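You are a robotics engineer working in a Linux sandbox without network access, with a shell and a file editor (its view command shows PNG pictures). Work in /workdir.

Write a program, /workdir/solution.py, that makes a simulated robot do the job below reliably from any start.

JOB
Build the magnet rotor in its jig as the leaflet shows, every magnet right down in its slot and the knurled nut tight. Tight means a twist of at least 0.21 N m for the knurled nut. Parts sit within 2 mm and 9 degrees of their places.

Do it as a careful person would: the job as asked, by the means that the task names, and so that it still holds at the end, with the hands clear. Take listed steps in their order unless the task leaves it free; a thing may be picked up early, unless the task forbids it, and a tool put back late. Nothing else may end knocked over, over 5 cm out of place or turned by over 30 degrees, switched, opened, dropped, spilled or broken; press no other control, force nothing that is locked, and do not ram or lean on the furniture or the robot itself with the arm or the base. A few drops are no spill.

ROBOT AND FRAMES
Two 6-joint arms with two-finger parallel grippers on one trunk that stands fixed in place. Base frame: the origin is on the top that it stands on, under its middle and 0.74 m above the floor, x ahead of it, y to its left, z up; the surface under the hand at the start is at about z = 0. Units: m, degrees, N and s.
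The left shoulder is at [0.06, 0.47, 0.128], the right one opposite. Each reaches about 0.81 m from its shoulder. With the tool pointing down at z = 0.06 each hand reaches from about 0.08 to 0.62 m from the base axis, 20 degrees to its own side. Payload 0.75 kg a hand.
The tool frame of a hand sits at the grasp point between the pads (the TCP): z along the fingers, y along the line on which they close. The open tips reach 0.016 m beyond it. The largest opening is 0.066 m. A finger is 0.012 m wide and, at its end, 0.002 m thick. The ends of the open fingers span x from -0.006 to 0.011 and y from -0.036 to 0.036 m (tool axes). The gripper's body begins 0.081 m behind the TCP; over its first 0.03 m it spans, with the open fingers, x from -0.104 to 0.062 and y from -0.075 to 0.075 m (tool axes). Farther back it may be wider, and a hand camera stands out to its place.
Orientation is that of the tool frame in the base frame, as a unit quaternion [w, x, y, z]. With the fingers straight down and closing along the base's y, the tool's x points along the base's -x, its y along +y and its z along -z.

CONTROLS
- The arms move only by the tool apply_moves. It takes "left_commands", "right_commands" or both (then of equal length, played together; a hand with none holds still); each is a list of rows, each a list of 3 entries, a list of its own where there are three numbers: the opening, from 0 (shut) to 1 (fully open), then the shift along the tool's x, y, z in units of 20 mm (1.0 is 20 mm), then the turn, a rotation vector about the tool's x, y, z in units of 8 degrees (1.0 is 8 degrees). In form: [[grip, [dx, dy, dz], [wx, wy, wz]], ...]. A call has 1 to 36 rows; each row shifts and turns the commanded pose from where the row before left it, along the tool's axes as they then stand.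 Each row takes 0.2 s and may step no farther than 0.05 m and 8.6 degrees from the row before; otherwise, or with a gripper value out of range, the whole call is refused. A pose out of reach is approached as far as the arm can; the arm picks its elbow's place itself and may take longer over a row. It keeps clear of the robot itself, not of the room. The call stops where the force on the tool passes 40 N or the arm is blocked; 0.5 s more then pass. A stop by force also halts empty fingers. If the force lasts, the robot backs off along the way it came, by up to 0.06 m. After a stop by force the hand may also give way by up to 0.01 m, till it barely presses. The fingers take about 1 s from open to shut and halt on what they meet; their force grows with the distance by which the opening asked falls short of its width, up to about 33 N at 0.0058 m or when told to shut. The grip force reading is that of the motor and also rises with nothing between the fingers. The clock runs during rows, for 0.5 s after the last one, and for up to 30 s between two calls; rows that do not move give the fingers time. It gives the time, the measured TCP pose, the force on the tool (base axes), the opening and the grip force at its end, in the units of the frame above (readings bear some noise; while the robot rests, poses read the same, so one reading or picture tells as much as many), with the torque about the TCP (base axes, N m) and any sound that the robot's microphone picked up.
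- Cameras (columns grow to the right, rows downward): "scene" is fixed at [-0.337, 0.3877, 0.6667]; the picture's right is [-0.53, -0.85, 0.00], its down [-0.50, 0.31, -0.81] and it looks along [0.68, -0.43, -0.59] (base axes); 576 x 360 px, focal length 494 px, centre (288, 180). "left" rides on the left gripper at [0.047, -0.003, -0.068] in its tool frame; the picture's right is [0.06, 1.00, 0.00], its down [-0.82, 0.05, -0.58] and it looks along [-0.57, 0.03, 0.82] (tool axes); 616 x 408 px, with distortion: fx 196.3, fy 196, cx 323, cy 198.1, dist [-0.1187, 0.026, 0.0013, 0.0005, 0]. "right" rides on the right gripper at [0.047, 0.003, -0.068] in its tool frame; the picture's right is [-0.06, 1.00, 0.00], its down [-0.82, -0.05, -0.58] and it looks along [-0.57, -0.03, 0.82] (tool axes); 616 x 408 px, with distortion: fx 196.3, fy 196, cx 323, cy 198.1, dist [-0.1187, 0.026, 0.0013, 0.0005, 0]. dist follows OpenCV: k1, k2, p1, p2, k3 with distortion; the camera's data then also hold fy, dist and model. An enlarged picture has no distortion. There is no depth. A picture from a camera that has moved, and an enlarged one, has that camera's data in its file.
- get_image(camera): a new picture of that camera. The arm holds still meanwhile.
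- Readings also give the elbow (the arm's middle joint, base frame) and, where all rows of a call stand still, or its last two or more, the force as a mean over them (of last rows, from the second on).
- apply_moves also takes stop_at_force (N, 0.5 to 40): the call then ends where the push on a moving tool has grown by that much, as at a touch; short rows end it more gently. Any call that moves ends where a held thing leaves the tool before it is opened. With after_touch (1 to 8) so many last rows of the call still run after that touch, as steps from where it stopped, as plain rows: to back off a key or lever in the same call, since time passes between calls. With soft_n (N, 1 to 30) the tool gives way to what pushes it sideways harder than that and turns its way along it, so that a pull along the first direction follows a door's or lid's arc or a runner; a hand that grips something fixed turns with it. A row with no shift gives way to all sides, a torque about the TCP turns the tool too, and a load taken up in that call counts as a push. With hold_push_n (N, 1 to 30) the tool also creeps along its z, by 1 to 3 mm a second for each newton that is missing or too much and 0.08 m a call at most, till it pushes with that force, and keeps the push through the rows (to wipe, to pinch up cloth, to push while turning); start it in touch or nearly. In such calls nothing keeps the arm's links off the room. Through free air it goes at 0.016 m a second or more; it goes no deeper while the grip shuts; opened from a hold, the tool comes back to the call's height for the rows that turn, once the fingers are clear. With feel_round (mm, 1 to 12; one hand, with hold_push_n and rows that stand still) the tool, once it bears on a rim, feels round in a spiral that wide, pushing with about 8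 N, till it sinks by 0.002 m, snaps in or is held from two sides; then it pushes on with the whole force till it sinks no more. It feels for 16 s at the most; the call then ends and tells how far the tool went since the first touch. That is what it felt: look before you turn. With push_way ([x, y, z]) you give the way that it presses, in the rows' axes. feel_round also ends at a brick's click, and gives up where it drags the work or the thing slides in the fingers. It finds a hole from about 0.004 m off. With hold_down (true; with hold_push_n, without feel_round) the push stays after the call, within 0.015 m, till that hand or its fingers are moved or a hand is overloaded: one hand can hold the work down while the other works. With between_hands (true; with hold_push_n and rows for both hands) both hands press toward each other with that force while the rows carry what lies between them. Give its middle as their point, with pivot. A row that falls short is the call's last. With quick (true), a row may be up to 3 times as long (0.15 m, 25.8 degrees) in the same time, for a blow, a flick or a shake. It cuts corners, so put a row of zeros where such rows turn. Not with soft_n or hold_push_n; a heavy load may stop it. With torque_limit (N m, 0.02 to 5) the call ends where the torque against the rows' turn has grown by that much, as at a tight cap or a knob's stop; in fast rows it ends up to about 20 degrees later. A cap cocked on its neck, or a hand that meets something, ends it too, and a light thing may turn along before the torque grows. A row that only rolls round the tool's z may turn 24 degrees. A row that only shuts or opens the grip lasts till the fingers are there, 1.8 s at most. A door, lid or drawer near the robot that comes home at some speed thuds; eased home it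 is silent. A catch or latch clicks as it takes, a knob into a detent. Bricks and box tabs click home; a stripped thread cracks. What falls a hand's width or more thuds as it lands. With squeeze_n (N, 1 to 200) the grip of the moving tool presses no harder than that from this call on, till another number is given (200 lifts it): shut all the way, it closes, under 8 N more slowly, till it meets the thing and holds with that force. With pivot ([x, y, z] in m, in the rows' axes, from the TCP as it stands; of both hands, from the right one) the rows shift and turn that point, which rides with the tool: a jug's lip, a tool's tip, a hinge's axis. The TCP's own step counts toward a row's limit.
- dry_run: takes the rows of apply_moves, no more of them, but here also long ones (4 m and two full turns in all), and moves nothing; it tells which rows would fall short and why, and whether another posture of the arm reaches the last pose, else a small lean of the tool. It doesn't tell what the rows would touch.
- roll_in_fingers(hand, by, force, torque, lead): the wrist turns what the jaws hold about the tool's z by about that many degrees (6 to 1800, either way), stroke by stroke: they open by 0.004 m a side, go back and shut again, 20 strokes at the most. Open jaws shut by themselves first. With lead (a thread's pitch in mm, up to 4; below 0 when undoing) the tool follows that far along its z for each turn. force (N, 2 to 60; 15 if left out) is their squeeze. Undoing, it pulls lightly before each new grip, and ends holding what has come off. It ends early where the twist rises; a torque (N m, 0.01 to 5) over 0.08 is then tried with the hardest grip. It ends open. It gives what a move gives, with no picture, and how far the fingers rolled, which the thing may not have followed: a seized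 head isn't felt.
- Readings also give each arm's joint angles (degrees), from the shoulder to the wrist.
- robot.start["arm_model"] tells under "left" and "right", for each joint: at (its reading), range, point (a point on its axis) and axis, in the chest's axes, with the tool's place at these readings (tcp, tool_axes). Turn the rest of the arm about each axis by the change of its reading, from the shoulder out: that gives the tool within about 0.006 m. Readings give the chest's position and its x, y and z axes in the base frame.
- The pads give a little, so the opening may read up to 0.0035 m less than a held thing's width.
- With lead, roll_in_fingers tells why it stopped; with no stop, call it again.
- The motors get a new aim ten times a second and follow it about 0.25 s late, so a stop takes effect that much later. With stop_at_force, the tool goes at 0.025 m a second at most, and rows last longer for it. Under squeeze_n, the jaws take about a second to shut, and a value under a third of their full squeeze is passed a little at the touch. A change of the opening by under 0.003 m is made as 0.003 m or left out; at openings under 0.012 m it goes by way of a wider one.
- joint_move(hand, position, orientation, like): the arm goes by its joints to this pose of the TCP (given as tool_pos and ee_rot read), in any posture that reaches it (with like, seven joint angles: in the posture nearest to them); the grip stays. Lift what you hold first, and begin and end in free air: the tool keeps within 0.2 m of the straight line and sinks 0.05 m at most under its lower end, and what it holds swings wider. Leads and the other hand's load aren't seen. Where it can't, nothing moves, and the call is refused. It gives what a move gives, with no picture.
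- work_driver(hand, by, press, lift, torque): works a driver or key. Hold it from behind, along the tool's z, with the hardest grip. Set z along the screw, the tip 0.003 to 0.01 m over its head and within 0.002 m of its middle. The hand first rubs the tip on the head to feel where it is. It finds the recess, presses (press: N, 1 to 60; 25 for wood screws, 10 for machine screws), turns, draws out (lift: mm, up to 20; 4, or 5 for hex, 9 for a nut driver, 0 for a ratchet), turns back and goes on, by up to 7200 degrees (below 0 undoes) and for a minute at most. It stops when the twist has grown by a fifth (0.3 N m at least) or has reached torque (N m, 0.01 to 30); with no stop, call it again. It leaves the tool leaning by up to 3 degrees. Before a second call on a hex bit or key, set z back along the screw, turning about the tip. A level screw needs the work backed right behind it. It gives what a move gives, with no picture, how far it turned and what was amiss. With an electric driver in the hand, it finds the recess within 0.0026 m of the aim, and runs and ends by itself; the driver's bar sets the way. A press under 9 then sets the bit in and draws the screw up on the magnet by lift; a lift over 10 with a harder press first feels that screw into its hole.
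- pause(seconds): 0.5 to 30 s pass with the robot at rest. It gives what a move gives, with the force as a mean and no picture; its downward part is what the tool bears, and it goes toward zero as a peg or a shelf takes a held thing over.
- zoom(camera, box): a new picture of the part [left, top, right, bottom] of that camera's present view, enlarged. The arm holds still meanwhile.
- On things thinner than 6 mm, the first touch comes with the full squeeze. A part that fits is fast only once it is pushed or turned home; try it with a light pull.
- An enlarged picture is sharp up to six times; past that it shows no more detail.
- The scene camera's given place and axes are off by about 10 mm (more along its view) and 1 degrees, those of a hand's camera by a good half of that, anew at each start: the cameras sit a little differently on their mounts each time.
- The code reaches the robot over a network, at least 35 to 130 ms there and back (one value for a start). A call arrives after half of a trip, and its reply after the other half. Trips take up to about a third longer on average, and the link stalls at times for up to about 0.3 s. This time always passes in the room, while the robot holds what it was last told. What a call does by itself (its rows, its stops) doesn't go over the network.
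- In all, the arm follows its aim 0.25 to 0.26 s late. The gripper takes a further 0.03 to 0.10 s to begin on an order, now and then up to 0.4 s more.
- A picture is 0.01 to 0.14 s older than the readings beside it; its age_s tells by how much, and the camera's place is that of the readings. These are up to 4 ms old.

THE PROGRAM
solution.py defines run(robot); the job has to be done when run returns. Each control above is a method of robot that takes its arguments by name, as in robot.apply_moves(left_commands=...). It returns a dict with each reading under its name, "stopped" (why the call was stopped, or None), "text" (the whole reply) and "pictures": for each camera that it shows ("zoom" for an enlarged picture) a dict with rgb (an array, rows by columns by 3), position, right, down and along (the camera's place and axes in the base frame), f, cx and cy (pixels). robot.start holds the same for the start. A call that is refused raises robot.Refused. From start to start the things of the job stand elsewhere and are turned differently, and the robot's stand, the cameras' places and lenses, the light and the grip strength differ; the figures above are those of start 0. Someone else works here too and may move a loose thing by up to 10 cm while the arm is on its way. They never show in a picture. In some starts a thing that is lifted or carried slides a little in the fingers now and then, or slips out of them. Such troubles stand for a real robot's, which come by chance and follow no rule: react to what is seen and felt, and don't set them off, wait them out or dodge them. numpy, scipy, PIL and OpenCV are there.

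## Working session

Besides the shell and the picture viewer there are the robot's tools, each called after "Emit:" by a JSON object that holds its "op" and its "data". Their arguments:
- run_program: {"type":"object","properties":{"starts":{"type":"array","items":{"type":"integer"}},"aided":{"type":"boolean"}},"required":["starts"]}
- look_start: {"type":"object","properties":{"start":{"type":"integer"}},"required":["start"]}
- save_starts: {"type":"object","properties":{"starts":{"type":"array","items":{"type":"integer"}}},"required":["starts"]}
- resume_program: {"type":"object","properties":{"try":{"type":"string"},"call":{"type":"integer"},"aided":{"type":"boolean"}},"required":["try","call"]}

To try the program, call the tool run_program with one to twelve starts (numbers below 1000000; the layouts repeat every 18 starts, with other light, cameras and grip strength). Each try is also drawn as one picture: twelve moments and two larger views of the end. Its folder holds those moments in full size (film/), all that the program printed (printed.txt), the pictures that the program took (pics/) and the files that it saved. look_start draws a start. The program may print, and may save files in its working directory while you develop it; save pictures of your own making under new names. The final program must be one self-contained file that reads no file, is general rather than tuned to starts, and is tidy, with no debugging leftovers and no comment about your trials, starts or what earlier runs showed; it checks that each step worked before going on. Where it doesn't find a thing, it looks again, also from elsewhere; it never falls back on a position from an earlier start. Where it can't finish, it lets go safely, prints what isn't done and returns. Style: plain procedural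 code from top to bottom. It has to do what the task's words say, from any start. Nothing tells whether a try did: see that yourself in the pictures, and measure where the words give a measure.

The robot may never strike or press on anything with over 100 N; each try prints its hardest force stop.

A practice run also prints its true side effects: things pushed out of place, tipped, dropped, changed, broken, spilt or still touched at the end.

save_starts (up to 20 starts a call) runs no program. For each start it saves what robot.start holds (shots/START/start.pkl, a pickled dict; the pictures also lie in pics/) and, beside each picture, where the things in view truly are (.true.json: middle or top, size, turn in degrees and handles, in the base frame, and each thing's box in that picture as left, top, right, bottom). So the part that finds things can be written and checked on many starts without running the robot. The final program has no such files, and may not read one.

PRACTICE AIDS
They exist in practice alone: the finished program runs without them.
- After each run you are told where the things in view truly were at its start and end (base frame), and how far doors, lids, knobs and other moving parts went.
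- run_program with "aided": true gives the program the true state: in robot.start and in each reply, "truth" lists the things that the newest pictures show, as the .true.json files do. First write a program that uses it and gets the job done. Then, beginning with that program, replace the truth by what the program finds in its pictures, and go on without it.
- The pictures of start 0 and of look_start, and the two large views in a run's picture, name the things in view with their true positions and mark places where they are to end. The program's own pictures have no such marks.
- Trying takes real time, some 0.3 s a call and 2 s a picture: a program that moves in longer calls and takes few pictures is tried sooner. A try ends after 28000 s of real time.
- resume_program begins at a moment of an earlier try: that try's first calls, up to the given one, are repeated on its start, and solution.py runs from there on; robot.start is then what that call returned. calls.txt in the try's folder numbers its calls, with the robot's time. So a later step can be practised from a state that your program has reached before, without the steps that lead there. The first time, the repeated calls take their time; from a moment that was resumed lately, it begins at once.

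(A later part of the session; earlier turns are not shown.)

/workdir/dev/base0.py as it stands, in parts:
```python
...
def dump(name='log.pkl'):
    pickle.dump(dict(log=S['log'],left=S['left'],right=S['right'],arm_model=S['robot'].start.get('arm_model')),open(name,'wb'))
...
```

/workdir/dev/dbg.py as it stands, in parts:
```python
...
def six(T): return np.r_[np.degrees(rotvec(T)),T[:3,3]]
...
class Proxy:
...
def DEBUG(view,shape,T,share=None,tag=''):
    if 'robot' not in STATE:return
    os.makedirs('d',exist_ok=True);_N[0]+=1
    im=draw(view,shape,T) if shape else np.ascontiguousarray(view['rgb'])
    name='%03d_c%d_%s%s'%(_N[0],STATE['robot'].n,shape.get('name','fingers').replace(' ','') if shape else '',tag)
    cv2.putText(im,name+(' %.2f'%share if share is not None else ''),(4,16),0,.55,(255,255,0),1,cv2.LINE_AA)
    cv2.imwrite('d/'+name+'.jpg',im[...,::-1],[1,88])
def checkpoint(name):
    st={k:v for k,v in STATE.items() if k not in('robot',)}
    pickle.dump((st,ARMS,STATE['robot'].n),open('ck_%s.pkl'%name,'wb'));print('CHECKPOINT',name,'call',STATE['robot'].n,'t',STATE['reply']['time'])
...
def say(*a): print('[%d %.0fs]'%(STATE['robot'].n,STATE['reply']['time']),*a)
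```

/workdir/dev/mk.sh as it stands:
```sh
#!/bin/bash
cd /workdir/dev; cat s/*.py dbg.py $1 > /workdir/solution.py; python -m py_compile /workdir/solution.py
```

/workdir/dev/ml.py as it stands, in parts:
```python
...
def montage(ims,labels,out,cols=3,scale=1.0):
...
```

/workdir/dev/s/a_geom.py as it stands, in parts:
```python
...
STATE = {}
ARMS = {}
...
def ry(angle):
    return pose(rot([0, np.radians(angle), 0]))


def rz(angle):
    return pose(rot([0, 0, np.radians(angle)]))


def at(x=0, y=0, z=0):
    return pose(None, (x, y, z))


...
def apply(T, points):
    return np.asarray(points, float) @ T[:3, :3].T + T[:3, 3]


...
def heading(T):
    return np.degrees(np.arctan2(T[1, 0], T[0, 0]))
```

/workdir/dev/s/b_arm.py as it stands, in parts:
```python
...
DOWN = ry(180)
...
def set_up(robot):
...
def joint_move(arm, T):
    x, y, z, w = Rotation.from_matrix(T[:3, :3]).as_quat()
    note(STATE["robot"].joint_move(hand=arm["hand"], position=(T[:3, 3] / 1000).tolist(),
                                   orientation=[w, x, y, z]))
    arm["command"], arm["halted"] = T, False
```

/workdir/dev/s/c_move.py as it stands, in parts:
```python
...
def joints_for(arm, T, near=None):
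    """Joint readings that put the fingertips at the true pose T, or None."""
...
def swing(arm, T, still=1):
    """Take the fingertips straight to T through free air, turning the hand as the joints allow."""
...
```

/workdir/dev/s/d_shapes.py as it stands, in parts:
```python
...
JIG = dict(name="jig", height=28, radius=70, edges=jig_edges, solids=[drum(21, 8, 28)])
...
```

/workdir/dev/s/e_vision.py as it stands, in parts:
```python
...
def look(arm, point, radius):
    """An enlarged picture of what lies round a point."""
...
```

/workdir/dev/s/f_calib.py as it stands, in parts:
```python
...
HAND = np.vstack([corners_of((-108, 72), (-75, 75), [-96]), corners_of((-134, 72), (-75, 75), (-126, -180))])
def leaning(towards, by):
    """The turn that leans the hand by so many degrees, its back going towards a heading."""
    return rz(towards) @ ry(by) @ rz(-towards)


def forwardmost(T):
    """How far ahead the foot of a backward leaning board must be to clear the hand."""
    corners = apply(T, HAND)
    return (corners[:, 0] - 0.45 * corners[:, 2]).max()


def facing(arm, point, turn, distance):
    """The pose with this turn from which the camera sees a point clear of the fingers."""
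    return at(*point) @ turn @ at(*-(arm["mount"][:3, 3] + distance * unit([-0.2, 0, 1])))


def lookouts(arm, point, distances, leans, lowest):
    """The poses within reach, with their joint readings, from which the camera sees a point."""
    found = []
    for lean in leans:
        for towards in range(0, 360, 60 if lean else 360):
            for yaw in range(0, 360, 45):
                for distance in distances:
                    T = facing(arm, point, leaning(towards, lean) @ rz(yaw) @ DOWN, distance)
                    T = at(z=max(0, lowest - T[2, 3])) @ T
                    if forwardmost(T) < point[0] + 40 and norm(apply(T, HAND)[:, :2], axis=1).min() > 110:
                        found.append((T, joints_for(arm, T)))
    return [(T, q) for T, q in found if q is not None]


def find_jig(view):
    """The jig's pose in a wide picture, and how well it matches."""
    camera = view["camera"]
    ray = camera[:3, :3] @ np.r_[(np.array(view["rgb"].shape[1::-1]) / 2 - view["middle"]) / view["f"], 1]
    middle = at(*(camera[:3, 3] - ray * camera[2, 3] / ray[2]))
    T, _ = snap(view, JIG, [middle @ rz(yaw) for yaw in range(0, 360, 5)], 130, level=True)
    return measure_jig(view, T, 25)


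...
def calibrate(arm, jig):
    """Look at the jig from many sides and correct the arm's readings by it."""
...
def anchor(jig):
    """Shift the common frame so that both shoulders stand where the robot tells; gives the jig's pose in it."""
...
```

```bash
cd /workdir/dev; cat expc.py; cat exp16.py
```

```text
PARK={'left':at(170,390,200)@rz(-90)@DOWN,'right':at(170,-390,200)@rz(90)@DOWN}
def begin(robot):
    set_up(Proxy(robot));L,R=ARMS['left'],ARMS['right'];STATE['truth']=robot.start['truth']
    for arm in(R,L):joint_move(arm,PARK[arm['hand']])
    swing(L,facing(L,[240,75,0],rz(-90)@ry(0)@DOWN,290),still=2)
    v=look(L,[240,75,0],130);T,s=find_jig(v);DEBUG(v,JIG,T,s)
    jig=at(T[0,3],T[1,3],0)@rz(heading(T))
    for arm in(L,R):
        calibrate(arm,jig)
        swing(arm,PARK[arm['hand']])
    STATE['jig']=anchor(jig);say('jig',six(STATE['jig']))
    for arm in(L,R):print(np.degrees(arm['offsets']),six(arm['base']))
    checkpoint('cal')
def true_pose(name,shape,k=0):
    t=[t for t in STATE['truth'] if name in t['name']][k]
    return at(*1000*np.array(t['centre']))@rz(t['yaw'])@rx(t['tilt'])@at(z=-shape['height']/2)
def measure(arm,shape,T,spread,reach=12,turns=(0,),covers=(),margin=6):
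    v=look_at(arm,shape,T,margin);v['covers']+=list(covers);T0=T
    if reach:T,_=snap(v,shape,[T@rz(a) for a in turns],reach,level=True)
    T,s=fit([v],shape,T,spread);DEBUG(v,shape,T,s);say('measure',shape['name'],'%.2f'%s,six(inv(T0)@T));return T
def plan(grips,T,goal,hands=('left','right')):
    best=None
    for h in hands:
        arm=ARMS[h]
        for G,c in grips:
            qs=[joints_for(arm,at(z=z)@X@G) for X,z in((T,0),(T,50),(goal,0),(goal,70))]
            if any(q is None for q in qs):continue
            c=c+sum(max(0,45-np.degrees(q[2]))/10 for q in qs)+max(0,forwardmost(T@G)-T[0,3]-30)/5+max(0,forwardmost(goal@G)-goal[0,3]-80)/5+sum(max(0,abs(q[5])-2.6)*5 for q in qs)
            if best is None or c<best[0]:best=(c,arm,G)
    return best
def status(arm,goal,H,tag=''):
    r=STATE['reply'];h=arm['hand'];say(tag,six(inv(goal)@tip_pose(arm)@H),'F',np.array(r[h+'_ft_force']),'w %.1f g %.1f'%(arm['width'],r[h+'_grip_force']))
def pick(arm,shape,T,G,spread,opening,turns=(0,),covers=(),squeeze=200):
    set_grip(arm,opening);P=T@G;back=-P[:3,2]
    move(arm,at(z=max(0,140-tip_pose(arm)[2,3]))@tip_pose(arm))
    assert swing(arm,at(z=max(0,140-P[2,3]-60*back[2]))@at(*60*back)@P);assert move(arm,at(*(75 if shape is SHAFT else 45)*back)@P,still=2)
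    T=measure(arm,shape,T,spread,15,turns,covers)
    approach(arm,T@G,(50 if shape is SHAFT else 25,),back);T=measure(arm,shape,T,spread,0,covers=covers)
    for hs in((15,),(6,),(0,)):approach(arm,T@G,hs,back);status(arm,T,inv(G),'to grasp')
    set_grip(arm,0,squeeze_n=squeeze);send(arm,[arm['command']]*2);status(arm,T,inv(G),'shut');H=inv(tip_pose(arm))@T
    arm['load']=.5*(shape is CORE)
    move(arm,at(z=25)@tip_pose(arm),step=5,still=0);move(arm,at(z=25)@tip_pose(arm),still=2);status(arm,T,H,'lifted')
    return in_hand(arm,shape,H)
def in_hand(arm,shape,H):
    return inv(tip_pose(arm))@measure(arm,shape,tip_pose(arm)@H,[2,2,2,1.5,1.5,1.5],0)
def choose(grips,T,goals,hands=('left','right')):
    c,arm,G,goal=min([(*b,g) for g in goals for b in[plan(grips,T,g,hands)] if b],key=lambda b:b[0]);say(arm['hand'],c,six(G));return arm,G,goal
def carry(arm,T,z=135):
    move(arm,at(z=max(0,z-tip_pose(arm)[2,3]))@tip_pose(arm));assert swing(arm,at(z=max(0,z-T[2,3]))@T)
def lower(arm,goal,H,hs):
    for h in hs:move(arm,at(z=h)@goal@inv(H),step=3,still=1);status(arm,goal,H,'h %d'%h)
def release(arm,w,back=70):
    set_grip(arm,w);arm['load']=0;move(arm,tip_pose(arm)@at(z=-15),step=5,still=0);move(arm,at(z=back-15)@tip_pose(arm),still=2)
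def do_shaft():
    jig=STATE['jig'];T=true_pose('shaft',SHAFT);goal=jig@at(z=8)
    grips=[(at(z=42)@rz(y)@ry(t)@DOWN,abs(t)/20) for y in(0,180) for t in(-30,-20,-10,0,10,20,30)]
    arm,G,goal=choose(grips,T,(goal,goal@rz(180)))
    H=pick(arm,SHAFT,T,G,[.3,.3,10,20,20,1.5],35,turns=(-4,0,4))
    carry(arm,at(z=70)@goal@inv(H));approach(arm,goal@inv(H),(50,35))
    H=in_hand(arm,SHAFT,H);j=measure(arm,JIG,jig,[.2,.2,.2,2,2,2],0,covers=moved(tip_pose(arm)@H,SHAFT['solids']),margin=-15);goal=j@inv(jig)@goal
    approach(arm,goal@inv(H),(28,23));lower(arm,goal,H,(16,8,-3));release(arm,30)
    STATE['shaft']=measure(arm,SHAFT,goal,[1,1,2,3,3,10],0)
    if arm['hand']=='right':carry(arm,PARK['right'])
    checkpoint('shaft')
def thread_on(arm,shape,H,z):
    jig=STATE['jig'];goal=tip_pose(arm)@H
def do_plate(k,z):
    jig=STATE['jig'];T=true_pose('plate',PLATE,k);T=at(*T[:3,3])@rz(-90)
    grips=[(at(z=-1)@rz(y)@DOWN,0) for y in(0,180)]
    arm,G,goal=choose(grips,T,[jig@at(z=z)@rz(a) for a in(0,180)],['left'])
    H=pick(arm,PLATE,T,G,[.3,.3,.01,20,20,1.5],66)
    carry(arm,at(z=120-z)@goal@inv(H));approach(arm,goal@inv(H),(108-z,100-z))
    H=in_hand(arm,PLATE,H)
    approach(arm,goal@inv(H),(95-z,));lower(arm,goal,H,[h-z for h in(88,78,74,68,60,45) if h>z+3]+[-2]);release(arm,66,110-z)
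    measure(arm,PLATE,goal,[2,2,.1,3,3,10],0);checkpoint('plate%d'%k)
def do_core():
    jig=STATE['jig'];T=true_pose('core',CORE);z=39.5
    grips=[(at(z=20)@rz(y)@DOWN,0) for y in(0,90,180,270)]
    arm,G,goal=choose(grips,T,[jig@at(z=z)@rz(a) for a in(0,180)],['left'])
    H=pick(arm,CORE,T,G,[.3,.3,10,20,20,1.5],66,turns=(-4,0,4))
    carry(arm,at(z=125-z)@goal@inv(H));approach(arm,goal@inv(H),(110-z,100-z))
    H=in_hand(arm,CORE,H)
    approach(arm,goal@inv(H),(95-z,));lower(arm,goal,H,[h-z for h in(88,78,74,70,66,60,45) if h>z+3]+[-2]);H=in_hand(arm,CORE,H);release(arm,66,70)
    STATE['core']=measure(arm,CORE,goal,[2,2,5,3,3,10],0);checkpoint('core')
def do_magnet(k,side,obs=True):
    core=STATE['core'];core=at(core[0,3],core[1,3],39.5)@rz(heading(core));shape=(WIDE,NARROW)[k//4];L=ARMS['left']
    T=true_pose(shape['name'],shape,k%4);a=(90,0,180,270)[k%4]
    slot=at(*core[:3,3])@rz(heading(core)-90*round(heading(core)/90)+a)@at((14,22.5)[k//4])@rz(90)
    arm=ARMS['right'];opts=[];h=23
    for goal in(slot,slot@rz(180)):
        for t in(20,25,30,35):
            P=at(*apply(slot,[0,0,h]))@rz(heading(core)-90*round(heading(core)/90))@rx(t)@rz(side)@DOWN
            b=plan([(inv(goal)@P,t/20)],T,goal,['right'])
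            if b:opts.append((*b,goal))
    c,arm,G,goal=min(opts,key=lambda b:b[0]);thick=abs(G[1,1])>.7;w=4.8 if thick else shape['width'];say('MAGNET',k,c,six(G),w)
    tray=[solid(corners_of((0,600),(-400,0),(-10,14.6)))]
    H=pick(arm,shape,T,G,[.3,.3,3,20,20,1.5],w+14,covers=tray)
    carry(arm,at(z=70)@goal@inv(H),125);approach(arm,goal@inv(H),(55,43))
    cov=moved(STATE['shaft'],SHAFT['solids'])
    H=inv(tip_pose(arm))@measure(arm,shape,tip_pose(arm)@H,[2,2,2,1.5,1.5,1.5],0,covers=cov)
    c2=measure(arm,CORE,core,[.2,.2,1,2,2,2],0,covers=cov+moved(tip_pose(arm)@H,shape['solids']),margin=0);goal=c2@inv(core)@goal
    approach(arm,goal@inv(H),(37,33));status(arm,goal,H,'hover')
    if obs:
        fw=moved(tip_pose(arm),finger_shape(arm['width'])['wedges'])
        c3=measure(L,CORE,core,[.2,.2,1,2,2,2],4,covers=cov+fw+moved(tip_pose(arm)@H,shape['solids']),margin=0)
        vl=look_at(L,shape,c3@inv(c2)@tip_pose(arm)@H,2);vl['camera']=c2@inv(c3)@vl['camera'];vl['covers']=cov+fw
        vr=look_at(arm,shape,tip_pose(arm)@H,2);vr['covers']+=cov
        M,s=fit([vl,vr],shape,tip_pose(arm)@H,[2]*6);DEBUG(vl,shape,M,s);say('STEREO %.2f'%s,six(inv(tip_pose(arm)@H)@M))
    lower(arm,goal,H,(27,23,19 if thick and k<4 else 12))
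    set_grip(arm,w+4);move(arm,at(z=15)@tip_pose(arm),step=5,still=0);move(arm,at(z=30)@tip_pose(arm),still=2)
    DEBUG(look_at(L,CORE,core,10),None,None,tag='after');checkpoint('m%d'%k)
PARK={'left':at(170,390,200)@rz(-90)@DOWN,'right':at(170,-390,200)@rz(90)@DOWN}
def begin(robot):
    set_up(Proxy(robot));L,R=ARMS['left'],ARMS['right'];STATE['truth']=robot.start['truth']
    for arm in(R,L):joint_move(arm,PARK[arm['hand']])
    swing(L,facing(L,[240,75,0],rz(-90)@ry(0)@DOWN,290),still=2)
    v=look(L,[240,75,0],130);T,s=find_jig(v);DEBUG(v,JIG,T,s)
    jig=at(T[0,3],T[1,3],0)@rz(heading(T))
    for arm in(L,R):
        calibrate(arm,jig)
        swing(arm,PARK[arm['hand']])
    STATE['jig']=anchor(jig);say('jig',six(STATE['jig']))
    for arm in(L,R):print(np.degrees(arm['offsets']),six(arm['base']))
    checkpoint('cal')
def true_pose(name,shape,k=0):
    t=[t for t in STATE['truth'] if name in t['name']][k]
    return at(*1000*np.array(t['centre']))@rz(t['yaw'])@rx(t['tilt'])@at(z=-shape['height']/2)
def measure(arm,shape,T,spread,reach=12,turns=(0,),covers=(),margin=6):
    v=look_at(arm,shape,T,margin);v['covers']+=list(covers);T0=T
    if reach:T,_=snap(v,shape,[T@rz(a) for a in turns],reach,level=True)
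    T,s=fit([v],shape,T,spread);DEBUG(v,shape,T,s);say('measure',shape['name'],'%.2f'%s,six(inv(T0)@T));return T
def plan(grips,T,goal,hands=('left','right')):
    best=None
    for h in hands:
        arm=ARMS[h]
        for G,c in grips:
            qs=[joints_for(arm,at(z=z)@X@G) for X,z in((T,0),(T,50),(goal,0),(goal,70))]
            if any(q is None for q in qs):continue
            c=c+sum(max(0,45-np.degrees(q[2]))/10 for q in qs)+max(0,forwardmost(T@G)-T[0,3]-30)/5+max(0,forwardmost(goal@G)-goal[0,3]-80)/5+sum(max(0,abs(q[5])-2.6)*5 for q in qs)
            if best is None or c<best[0]:best=(c,arm,G)
    return best
def status(arm,goal,H,tag=''):
    r=STATE['reply'];h=arm['hand'];say(tag,six(inv(goal)@tip_pose(arm)@H),'F',np.array(r[h+'_ft_force']),'w %.1f g %.1f'%(arm['width'],r[h+'_grip_force']))
def pick(arm,shape,T,G,spread,opening,turns=(0,),covers=(),squeeze=200):
    set_grip(arm,opening);P=T@G;back=-P[:3,2]
    move(arm,at(z=max(0,140-tip_pose(arm)[2,3]))@tip_pose(arm))
    assert swing(arm,at(z=max(0,140-P[2,3]-60*back[2]))@at(*60*back)@P);assert move(arm,at(*(75 if shape is SHAFT else 45)*back)@P,still=2)
    T=measure(arm,shape,T,spread,15,turns,covers)
    approach(arm,T@G,(50 if shape is SHAFT else 25,),back);T=measure(arm,shape,T,spread,0,covers=covers)
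    for hs in((15,),(6,),(0,)):approach(arm,T@G,hs,back);status(arm,T,inv(G),'to grasp')
    set_grip(arm,0,squeeze_n=squeeze);send(arm,[arm['command']]*2);status(arm,T,inv(G),'shut');H=inv(tip_pose(arm))@T
    arm['load']=.5*(shape is CORE)
    move(arm,at(z=25)@tip_pose(arm),step=5,still=0);move(arm,at(z=25)@tip_pose(arm),still=2);status(arm,T,H,'lifted')
    return in_hand(arm,shape,H)
def in_hand(arm,shape,H):
    return inv(tip_pose(arm))@measure(arm,shape,tip_pose(arm)@H,[2,2,2,1.5,1.5,1.5],0)
def choose(grips,T,goals,hands=('left','right')):
    c,arm,G,goal=min([(*b,g) for g in goals for b in[plan(grips,T,g,hands)] if b],key=lambda b:b[0]);say(arm['hand'],c,six(G));return arm,G,goal
def carry(arm,T,z=135):
    move(arm,at(z=max(0,z-tip_pose(arm)[2,3]))@tip_pose(arm));assert swing(arm,at(z=max(0,z-T[2,3]))@T)
def lower(arm,goal,H,hs):
    for h in hs:move(arm,at(z=h)@goal@inv(H),step=3,still=1);status(arm,goal,H,'h %d'%h)
def release(arm,w,back=70):
    set_grip(arm,w);arm['load']=0;move(arm,tip_pose(arm)@at(z=-15),step=5,still=0);move(arm,at(z=back-15)@tip_pose(arm),still=2)
def do_shaft():
    jig=STATE['jig'];T=true_pose('shaft',SHAFT);goal=jig@at(z=8)
    grips=[(at(z=42)@rz(y)@ry(t)@DOWN,abs(t)/20) for y in(0,180) for t in(-30,-20,-10,0,10,20,30)]
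    arm,G,goal=choose(grips,T,(goal,goal@rz(180)))
    H=pick(arm,SHAFT,T,G,[.3,.3,10,20,20,1.5],35,turns=(-4,0,4))
    carry(arm,at(z=70)@goal@inv(H));approach(arm,goal@inv(H),(50,35))
    H=in_hand(arm,SHAFT,H);j=measure(arm,JIG,jig,[.2,.2,.2,2,2,2],0,covers=moved(tip_pose(arm)@H,SHAFT['solids']),margin=-15);goal=j@inv(jig)@goal
    approach(arm,goal@inv(H),(28,23));lower(arm,goal,H,(16,8,-3));release(arm,30)
    STATE['shaft']=measure(arm,SHAFT,goal,[1,1,2,3,3,10],0)
    if arm['hand']=='right':carry(arm,PARK['right'])
    checkpoint('shaft')
def thread_on(arm,shape,H,z):
    jig=STATE['jig'];goal=tip_pose(arm)@H
def do_plate(k,z):
    jig=STATE['jig'];T=true_pose('plate',PLATE,k);T=at(*T[:3,3])@rz(-90)
    grips=[(at(z=-1)@rz(y)@DOWN,0) for y in(0,180)]
    arm,G,goal=choose(grips,T,[jig@at(z=z)@rz(a) for a in(0,180)],['left'])
    H=pick(arm,PLATE,T,G,[.3,.3,.01,20,20,1.5],66)
    carry(arm,at(z=120-z)@goal@inv(H));approach(arm,goal@inv(H),(108-z,100-z))
    H=in_hand(arm,PLATE,H)
    approach(arm,goal@inv(H),(95-z,));lower(arm,goal,H,[h-z for h in(88,78,74,68,60,45) if h>z+3]+[-2]);release(arm,66,110-z)
    measure(arm,PLATE,goal,[2,2,.1,3,3,10],0);checkpoint('plate%d'%k)
def do_core():
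    jig=STATE['jig'];T=true_pose('core',CORE);z=39.5
    grips=[(at(z=20)@rz(y)@DOWN,0) for y in(0,90,180,270)]
    arm,G,goal=choose(grips,T,[jig@at(z=z)@rz(a) for a in(0,180)],['left'])
    H=pick(arm,CORE,T,G,[.3,.3,10,20,20,1.5],66,turns=(-4,0,4))
    carry(arm,at(z=125-z)@goal@inv(H));approach(arm,goal@inv(H),(110-z,100-z))
    H=in_hand(arm,CORE,H)
    approach(arm,goal@inv(H),(95-z,));lower(arm,goal,H,[h-z for h in(88,78,74,70,66,60,45) if h>z+3]+[-2]);H=in_hand(arm,CORE,H);release(arm,66,70)
    STATE['core']=measure(arm,CORE,goal,[2,2,5,3,3,10],0);checkpoint('core')
def do_magnet(k,side,obs=True):
    core=STATE['core'];core=at(core[0,3],core[1,3],39.5)@rz(heading(core));shape=(WIDE,NARROW)[k//4];L=ARMS['left']
    T=true_pose(shape['name'],shape,k%4);a=(90,0,180,270)[k%4]
    slot=at(*core[:3,3])@rz(heading(core)-90*round(heading(core)/90)+a)@at((14,22.5)[k//4])@rz(90)
    arm=ARMS['right'];opts=[];h=23
    for goal in(slot,slot@rz(180)):
        for t in(20,25,30,35):
            P=at(*apply(slot,[0,0,h]))@rz(heading(core)-90*round(heading(core)/90))@rx(t)@rz(side)@DOWN
            b=plan([(inv(goal)@P,t/20)],T,goal,['right'])
            if b:opts.append((*b,goal))
    c,arm,G,goal=min(opts,key=lambda b:b[0]);thick=abs(G[1,1])>.7;w=4.8 if thick else shape['width'];say('MAGNET',k,c,six(G),w)
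    tray=[solid(corners_of((0,600),(-400,0),(-10,14.6)))]
    H=pick(arm,shape,T,G,[.3,.3,3,20,20,1.5],w+14,covers=tray)
    carry(arm,at(z=70)@goal@inv(H),125);approach(arm,goal@inv(H),(55,43))
    cov=moved(STATE['shaft'],SHAFT['solids'])
    H=inv(tip_pose(arm))@measure(arm,shape,tip_pose(arm)@H,[2,2,2,1.5,1.5,1.5],0,covers=cov)
    c2=measure(arm,CORE,core,[.2,.2,1,2,2,2],0,covers=cov+moved(tip_pose(arm)@H,shape['solids']),margin=0);goal=c2@inv(core)@goal
    approach(arm,goal@inv(H),(37,33));status(arm,goal,H,'hover')
    if obs:
        fw=moved(tip_pose(arm),finger_shape(arm['width'])['wedges'])
        c3=measure(L,CORE,core,[.2,.2,1,2,2,2],4,covers=cov+fw+moved(tip_pose(arm)@H,shape['solids']),margin=0)
        vl=look_at(L,shape,c3@inv(c2)@tip_pose(arm)@H,2);vl['camera']=c2@inv(c3)@vl['camera'];vl['covers']=cov+fw
        vr=look_at(arm,shape,tip_pose(arm)@H,2);vr['covers']+=cov
        M,s=fit([vl,vr],shape,tip_pose(arm)@H,[2]*6);DEBUG(vl,shape,M,s);say('STEREO %.2f'%s,six(inv(tip_pose(arm)@H)@M))
    lower(arm,goal,H,(27,23,19 if thick and k<4 else 12))
    set_grip(arm,w+4);move(arm,at(z=15)@tip_pose(arm),step=5,still=0);move(arm,at(z=30)@tip_pose(arm),still=2)
    DEBUG(look_at(L,CORE,core,10),None,None,tag='after');checkpoint('m%d'%k)
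def roll(arm,by,step,sink=0,**kw):
    n=int(np.ceil(abs(by)/step));rows=[[arm['grip'],[0,0,0],[0,0,by/n/8]]]*n
    r=note(STATE['robot'].apply_moves(**{arm['hand']+'_commands':rows},**kw));arm['command']=arm['read'] if r['stopped'] else arm['command']@rz(by);return r
def run(robot):
    resume(robot,'/workdir/runs/024_start3/ck_snug.pkl');arm=L=ARMS['left'];R=ARMS['right'];robot=STATE['robot'];jig=STATE['jig']
    H=at(-3.5,0,8.5)@DOWN;goal=at(z=73.5-87.8)@tip_pose(arm)@H
    def st(tag):
        r=STATE['reply'];p=apply(tip_pose(arm)@H,[0,0,0])-jig[:3,3];c=inverse(arm,arm['command'],arm['q'])
        say(tag,p,'q5 %.1f lag %.2f'%(np.degrees(arm['q'][5]),np.degrees(c[5]-arm['q'][5])),'M',r['left_moment'],'F',r['left_ft_force'],'w %.1f g %.1f'%(arm['width'],r['left_grip_force']))
    def turn(by,step,**kw):
        n=int(np.ceil(abs(by)/step));P=arm['command']@at(2.5);return send(arm,[P@rz(by*(i+1)/n)@at(-2.5) for i in range(n)],**kw)
    arm['command']=forward(arm,arm['q']+sag(arm,arm['q']))[0]
    def m():
        r=STATE['reply'];return '%.2f/%.1f'%(r['left_moment'][2],arm['width'])
    set_grip(arm,42);move(arm,at(z=30)@tip_pose(arm));joint_move(arm,arm['command'])
    for z,q5,x,by,step in((79,140,1,4,1),(79,40,1,12,6),(81,0,3.5,4,2)):
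        roll(arm,np.degrees(arm['q'][5])-q5,24);T=at(jig[0,3],jig[1,3],z)@rz(heading(tip_pose(arm)@DOWN))@DOWN@at(x)
        move(arm,at(z=20)@T);approach(arm,T,(10,4,0));set_grip(arm,0,squeeze_n=200);o=[]
        for k in range(14 if by<10 else 5):
            (turn(by,step) if x<3 else roll(arm,by,step));o.append(m())
            if arm['width']<27.5:break
        st('z%d'%z);print(*o);set_grip(arm,42)
    T=at(jig[0,3],jig[1,3],z)@rz(heading(tip_pose(arm)@DOWN))@DOWN@at(3.5)
    move(arm,at(z=20)@T);approach(arm,T,(10,4,0))
    r=note(robot.roll_in_fingers(hand='left',by=60,force=33,torque=.4,lead=1.5));print([l for l in r['text'].split('\n') if not l.startswith(('left','right','chest'))]);st('rif')
```

View /workdir/start0/pics/000_scene.png

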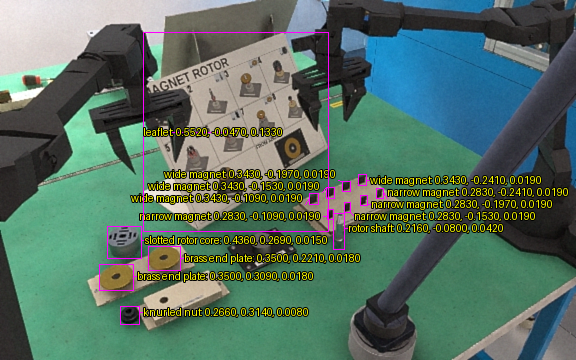

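```bash
cd /workdir; ls . runs shots shots/0 shots/0/pics; cat dev/ml.py; python - <<'E'
import json
for k in range(18):
    import glob
    d={}
    for f in sorted(glob.glob(f'shots/{k}/pics/*.true.json')):
        j=json.load(open(f))
        th=j if isinstance(j,list) else j.get('things',j)
        if k==0 and 'scene' in f: print(json.dumps(th)[:3000])
E
```

```text
.:
__pycache__
dev
m1.png
m2.png
m3.png
m4.png
mont.py
pics
runs
shots
solution.py
start0

runs:
001_start0
003_start0
004_start0
005_start0
006_start0
006_start5
007_start0
008_start0
009_start0
009_start1
009_start2
010_start0
010_start18
011_start3
011_start8
012_start13
012_start8
013_start13
014_start0
014_start3
015_start0
015_start3
016_start13
016_start8
017_start0
017_start3
018_start3
019_start3
020_start3
021_start3
022_start3
023_start3
024_start3
025_start3
026_start3

shots:
0
1
10
11
12
13
14
15
16
17
2
3
4
5
6
7
8
9

shots/0:
pics
start.pkl

shots/0/pics:
000_left.json
000_left.png
000_left.true.json
000_right.json
000_right.png
000_right.true.json
000_scene.json
000_scene.png
000_scene.true.json
import sys,pickle,numpy as np
from PIL import Image, ImageDraw
def montage(ims,labels,out,cols=3,scale=1.0):
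    ims=[Image.fromarray(np.asarray(i).astype(np.uint8)) for i in ims]
    if scale!=1: ims=[i.resize((int(i.width*scale),int(i.height*scale)),Image.LANCZOS) for i in ims]
    w=max(i.width for i in ims);h=max(i.height for i in ims)
    cols=min(cols,len(ims));rows=(len(ims)+cols-1)//cols
    M=Image.new('RGB',(w*cols,h*rows))
    for k,i in enumerate(ims):
        M.paste(i,((k%cols)*w,(k//cols)*h))
        ImageDraw.Draw(M).text(((k%cols)*w+3,(k//cols)*h+3),labels[k],fill=(255,255,0))
    M.save(out)
if __name__=='__main__':
    L=pickle.load(open(sys.argv[1]+'/log.pkl','rb'))['log']
    sel=sys.argv[2].split(',')
    idx=[i for i,e in enumerate(L) if e['tag'] in sel or str(i) in sel]
    montage([L[i]['pic']['rgb'] for i in idx],['%d %s f=%d'%(i,L[i]['tag'],L[i]['pic']['f']) for i in idx],sys.argv[3],int(sys.argv[4]) if len(sys.argv)>4 else 3,float(sys.argv[5]) if len(sys.argv)>5 else 1)
[{"name": "rotor shaft", "centre": [0.216, -0.08, 0.042], "size": [0.022, 0.022, 0.084], "yaw": -101.0, "tilt": 0, "foot_top_z": [0.0, 0.084], "box": [333, 213, 344, 249]}, {"name": "brass end plate", "centre": [0.35, 0.309, 0.018], "size": [0.058, 0.058, 0.004], "yaw": -90.0, "tilt": 0, "foot_top_z": [0.016, 0.02], "box": [99, 264, 133, 290]}, {"name": "brass end plate", "centre": [0.35, 0.221, 0.018], "size": [0.058, 0.058, 0.004], "yaw": -90.0, "tilt": 0, "foot_top_z": [0.016, 0.02], "box": [148, 246, 180, 270]}, {"name": "slotted rotor core", "centre": [0.436, 0.269, 0.015], "size": [0.058, 0.058, 0.03], "yaw": -115.0, "tilt": 0, "foot_top_z": [0.0, 0.03], "box": [107, 226, 141, 258]}, {"name": "wide magnet", "centre": [0.343, -0.109, 0.019], "size": [0.019, 0.005, 0.03], "yaw": -90.0, "tilt": 0, "foot_top_z": [0.004, 0.034], "box": [309, 193, 318, 204]}, {"name": "wide magnet", "centre":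 [0.343, -0.153, 0.019], "size": [0.019, 0.005, 0.03], "yaw": -90.0, "tilt": 0, "foot_top_z": [0.004, 0.034], "box": [326, 187, 334, 198]}, {"name": "wide magnet", "centre": [0.343, -0.197, 0.019], "size": [0.019, 0.005, 0.03], "yaw": -90.0, "tilt": 0, "foot_top_z": [0.004, 0.034], "box": [342, 181, 350, 191]}, {"name": "wide magnet", "centre": [0.343, -0.241, 0.019], "size": [0.019, 0.005, 0.03], "yaw": -90.0, "tilt": 0, "foot_top_z": [0.004, 0.034], "box": [358, 174, 366, 185]}, {"name": "narrow magnet", "centre": [0.283, -0.109, 0.019], "size": [0.013, 0.005, 0.03], "yaw": -90.0, "tilt": 0, "foot_top_z": [0.004, 0.034], "box": [327, 209, 333, 219]}, {"name": "narrow magnet", "centre": [0.283, -0.153, 0.019], "size": [0.013, 0.005, 0.03], "yaw": -90.0, "tilt": 0, "foot_top_z": [0.004, 0.034], "box": [344, 202, 350, 212]}, {"name": "narrow magnet", "centre": [0.283, -0.197, 0.019], "size": [0.013, 0.005, 0.03], "yaw": -90.0, "tilt": 0, "foot_top_z": [0.004, 0.034], "box": [360, 195, 367, 205]}, {"name": "narrow magnet", "centre": [0.283, -0.241, 0.019], "size": [0.013, 0.005, 0.03], "yaw": -90.0, "tilt": 0, "foot_top_z": [0.004, 0.034], "box": [376, 188, 383, 198]}, {"name": "knurled nut", "centre": [0.266, 0.314, 0.008], "size": [0.03, 0.03, 0.016], "yaw": 48.0, "tilt": 180, "foot_top_z": [0.0, 0.016], "box": [120, 306, 139, 324]}, {"name": "leaflet", "centre": [0.552, -0.047, 0.133], "size": [0.42, 0.193, 0.265], "yaw": -74.0, "tilt": 0, "foot_top_z": [0.0, 0.265], "box": [143, 32, 328, 231]}]
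```

```bash
cd /workdir; python - <<'E'
import json,glob,pickle
for k in range(18):
    d={}
    for f in sorted(glob.glob(f'shots/{k}/pics/*.true.json')):
        j=json.load(open(f))
        th=j if isinstance(j,list) else j.get('things',j)
        for t in th: d[(t['name'],tuple(t['centre']))]=t
    s='%2d '%k
    for nm in ('shaft','core','nut','leaflet','plate'):
        for t in [t for t in d.values() if nm in t['name']][:1]:
            s+='%s(%d,%d,%d y%d t%d) '%(nm[:5],*[round(1000*c) for c in t['centre']],t['yaw'],t['tilt'])
    print(s, set(t['name'] for t in d.values())-{'rotor shaft','brass end plate','slotted rotor core','wide magnet','narrow magnet','knurled nut','leaflet'})
E
```

```text
 0 shaft(216,-80,42 y-101 t0) core(436,269,15 y-115 t0) nut(266,314,8 y48 t180) leafl(552,-47,133 y-74 t0) plate(350,309,18 y-90 t0)  set()
 1 shaft(304,38,42 y-134 t0) core(290,423,15 y171 t0) nut(148,67,8 y-131 t0) leafl(482,55,133 y-102 t0) plate(300,309,18 y-90 t0)  set()
 2 shaft(226,438,42 y-162 t0) core(406,368,15 y47 t0) nut(244,183,8 y-175 t0) leafl(526,37,133 y-84 t0) plate(300,359,18 y-90 t0)  set()
 3 shaft(422,81,42 y126 t0) core(69,273,15 y5 t0) nut(228,188,8 y-144 t0) leafl(607,118,133 y-92 t0) plate(350,359,18 y-90 t0)  set()
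 4 shaft(331,246,42 y83 t0) core(42,286,15 y149 t0) nut(137,79,12 y-42 t35) leafl(515,69,133 y-93 t0) plate(250,309,18 y-90 t0)  set()
 5 shaft(321,470,42 y71 t0) core(58,252,15 y37 t0) nut(170,118,8 y-36 t0) leafl(555,22,133 y-91 t0) plate(350,309,18 y-90 t0)  set()
 6 shaft(358,19,42 y-21 t0) core(242,447,15 y-65 t0) nut(211,156,15 y130 t90) leafl(607,-35,133 y-94 t0) plate(350,309,18 y-90 t0)  set()
 7 shaft(330,121,42 y23 t0) core(356,425,15 y98 t0) nut(257,206,11 y89 t23) leafl(497,45,133 y-87 t0) plate(300,309,18 y-90 t0)  set()
 8 shaft(365,-15,42 y-88 t0) core(168,63,15 y110 t0) nut(267,338,8 y112 t180) leafl(606,-39,133 y-85 t0) plate(350,309,18 y-90 t0)  set()
 9 shaft(126,-36,42 y27 t0) core(266,421,15 y22 t0) nut(213,133,8 y-127 t0) leafl(507,138,133 y-89 t0) plate(350,309,18 y-90 t0)  set()
10 shaft(375,1,42 y45 t0) core(117,88,15 y94 t0) nut(261,124,8 y-69 t180) leafl(561,49,133 y-87 t0) plate(350,309,18 y-90 t0)  set()
11 shaft(255,348,42 y-105 t0) core(150,340,15 y79 t0) nut(176,106,8 y111 t0) leafl(599,-77,133 y-83 t0) plate(350,309,18 y-90 t0)  set()
12 shaft(143,366,42 y66 t0) core(360,9,15 y51 t0) nut(174,109,8 y18 t180) leafl(541,79,133 y-86 t0) plate(300,309,18 y-90 t0)  set()
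13 shaft(364,124,42 y0 t0) core(142,340,15 y-144 t0) nut(203,115,8 y-24 t0) leafl(547,40,133 y-85 t0) plate(350,309,18 y-90 t0)  set()
14 shaft(368,128,42 y144 t0) core(195,466,15 y56 t0) nut(161,114,8 y109 t0) leafl(582,75,133 y-95 t0) plate(350,309,18 y-90 t0)  set()
15 shaft(53,72,42 y-52 t0) core(205,483,15 y97 t0) nut(63,151,8 y106 t0) leafl(472,180,133 y-94 t0) plate(250,359,18 y-90 t0)  set()
16 shaft(382,41,42 y90 t0) core(305,475,15 y176 t0) nut(180,261,8 y-170 t0) leafl(556,120,133 y-93 t0) plate(350,309,18 y-90 t0)  set()
17 shaft(184,376,42 y-107 t0) core(353,470,15 y-151 t0) nut(177,286,8 y159 t0) plate(350,309,18 y-90 t0)  set()
```

```bash
cd /workdir/dev; python - <<'E'
from ml import montage
import cv2
ims=[cv2.imread(f'/workdir/shots/{k}/pics/000_scene.png')[90:,:,::-1] for k in range(18)]
montage(ims[:9],[str(k) for k in range(9)],'/workdir/m1.png',3,1)
montage(ims[9:],[str(k) for k in range(9,18)],'/workdir/m2.png',3,1)
E
```

```text
(no output)
```

View /workdir/m1.png

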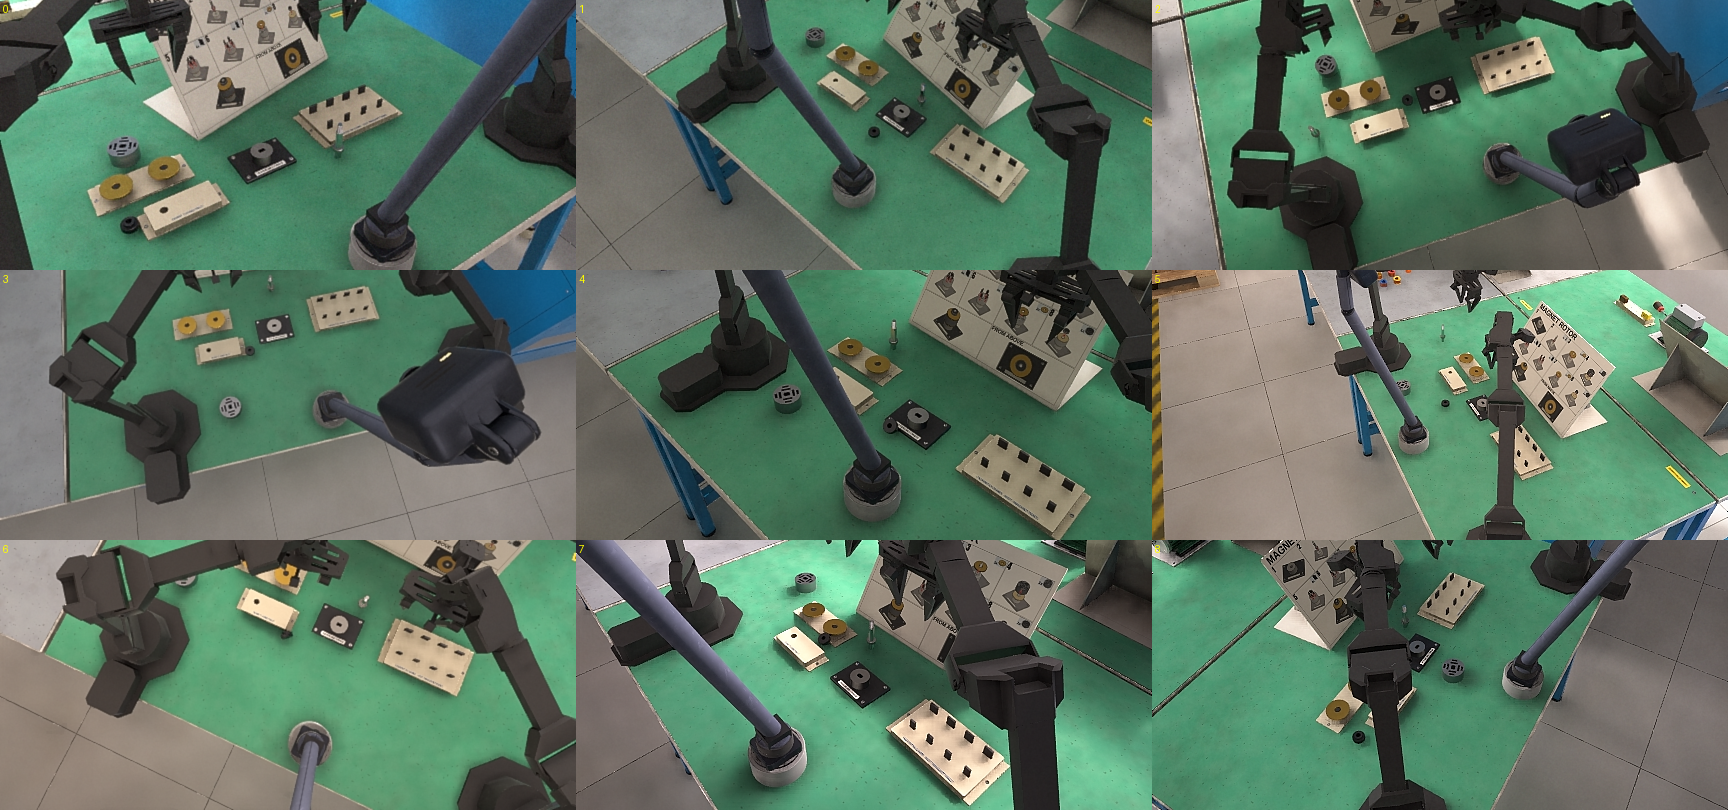

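View /workdir/m2.png

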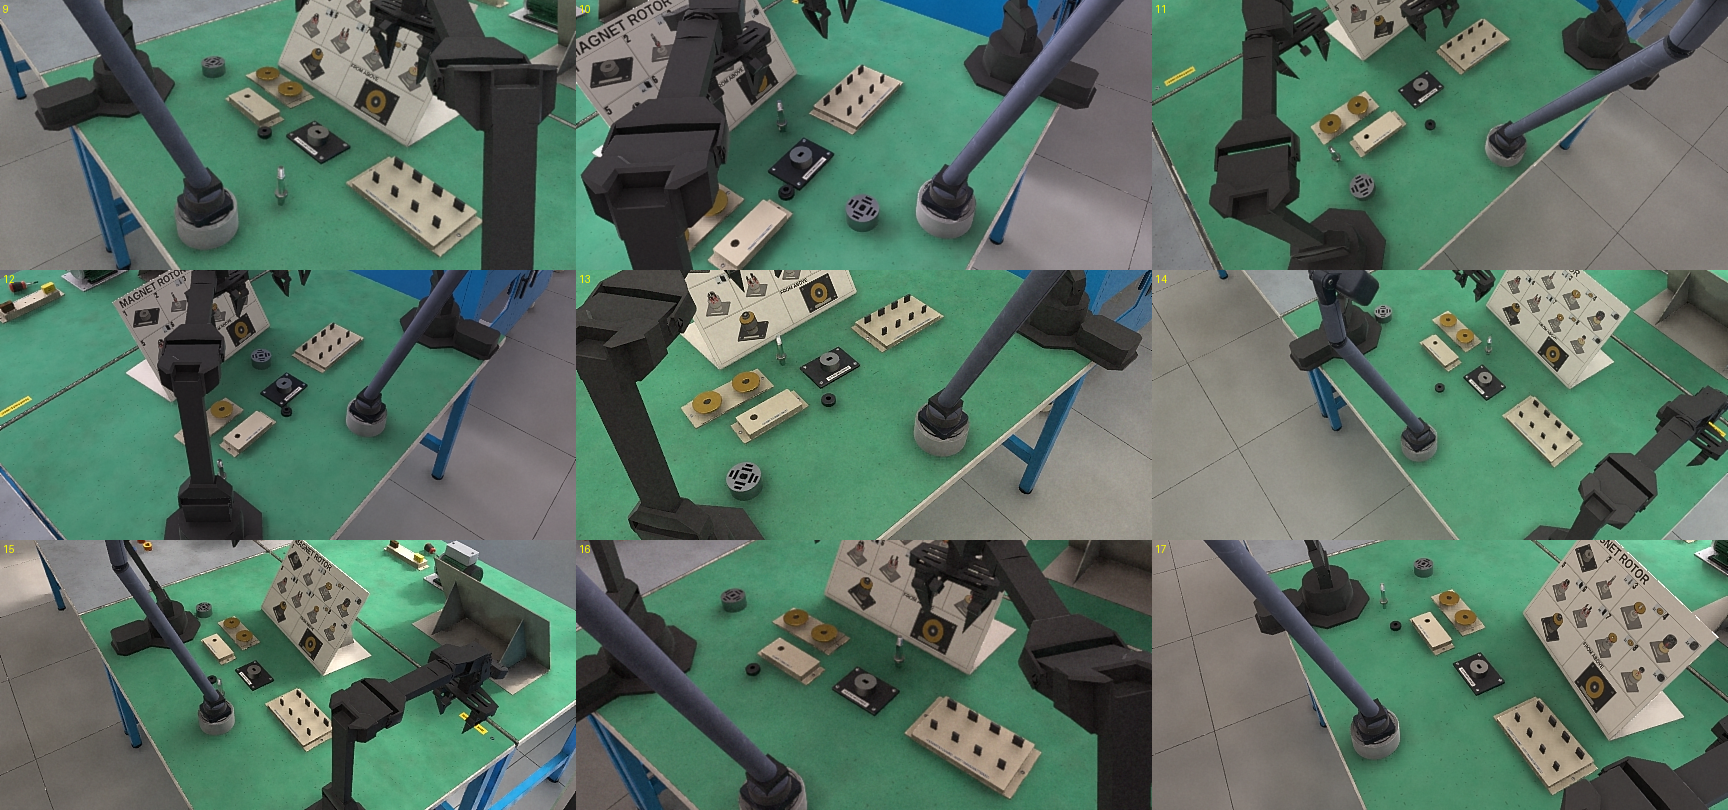

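```bash
cd /workdir/dev; python - <<'E'
import re
p='s/f_calib.py';s=open(p).read()
old=s[s.index('def lookouts'):s.index('def find_jig')]
new='''def lookouts(arm, point, distances, leans, lowest):
    """The poses within reach, with their joint readings, from which the camera sees a point."""
    found = []
    for lean in leans:
        for towards in range(0, 360, 60 if lean else 360):
            for yaw in range(0, 360, 45):
                for distance in distances:
                    T = facing(arm, point, leaning(towards, lean) @ rz(yaw) @ DOWN, distance)
                    T = at(z=max(0, lowest - T[2, 3])) @ T
                    if forwardmost(T) < STATE["jig"][0, 3] + 40 and norm(apply(T, HAND)[:, :2], axis=1).min() > 110:
                        found.append((T, joints_for(arm, T)))
    return [(T, q) for T, q in found if q is not None]


'''
open(p,'w').write(s.replace(old,new))
E
cat > exp17.py <<'E'
PARK={'left':at(170,390,200)@rz(-90)@DOWN,'right':at(170,-390,200)@rz(90)@DOWN}
def begin(robot):
    set_up(Proxy(robot));L,R=ARMS['left'],ARMS['right'];STATE['truth']=robot.start['truth']
    for arm in(R,L):joint_move(arm,PARK[arm['hand']])
    swing(L,facing(L,[240,75,0],rz(-90)@ry(0)@DOWN,290),still=2)
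    v=look(L,[240,75,0],130);T,s=find_jig(v);DEBUG(v,JIG,T,s)
    jig=STATE['jig']=at(T[0,3],T[1,3],0)@rz(heading(T))
    for arm in(L,R):
        calibrate(arm,jig)
        swing(arm,PARK[arm['hand']])
    STATE['jig']=anchor(jig);say('jig',six(STATE['jig']))
    checkpoint('cal')
def run(robot):
    begin(robot);views=[]
    for hand,ys in(('right',(-260,-100)),('left',(520,380,220,60))):
        arm=ARMS[hand]
        for i,y in enumerate(ys):
            for x in (90,250,410)[::(-1)**i]:
                p=np.array([x,y,0.])
                if norm((p-apply(arm['chest'],arm['points'][0]))[:2])<120:continue
                for lean in(0,15,30,45):
                    o=lookouts(arm,p,(320,),(lean,),170)
                    if o:break
                if not o:print('none',p);continue
                T,q=min(o,key=lambda o:abs(o[1]-arm['q']).max()+max(0,abs(o[1][5])-2))
                swing(arm,T,still=2);v=look(arm,p,120);DEBUG(v,None,None,tag='s%d_%d_%d'%(x,y,lean));v.pop('image');v['p']=p;views.append(v)
        swing(arm,PARK[hand])
    pickle.dump((views,STATE['truth'],STATE['jig']),open('survey.pkl','wb'));say('done')
E
./mk.sh exp17.py
```

```text
(no output)
```

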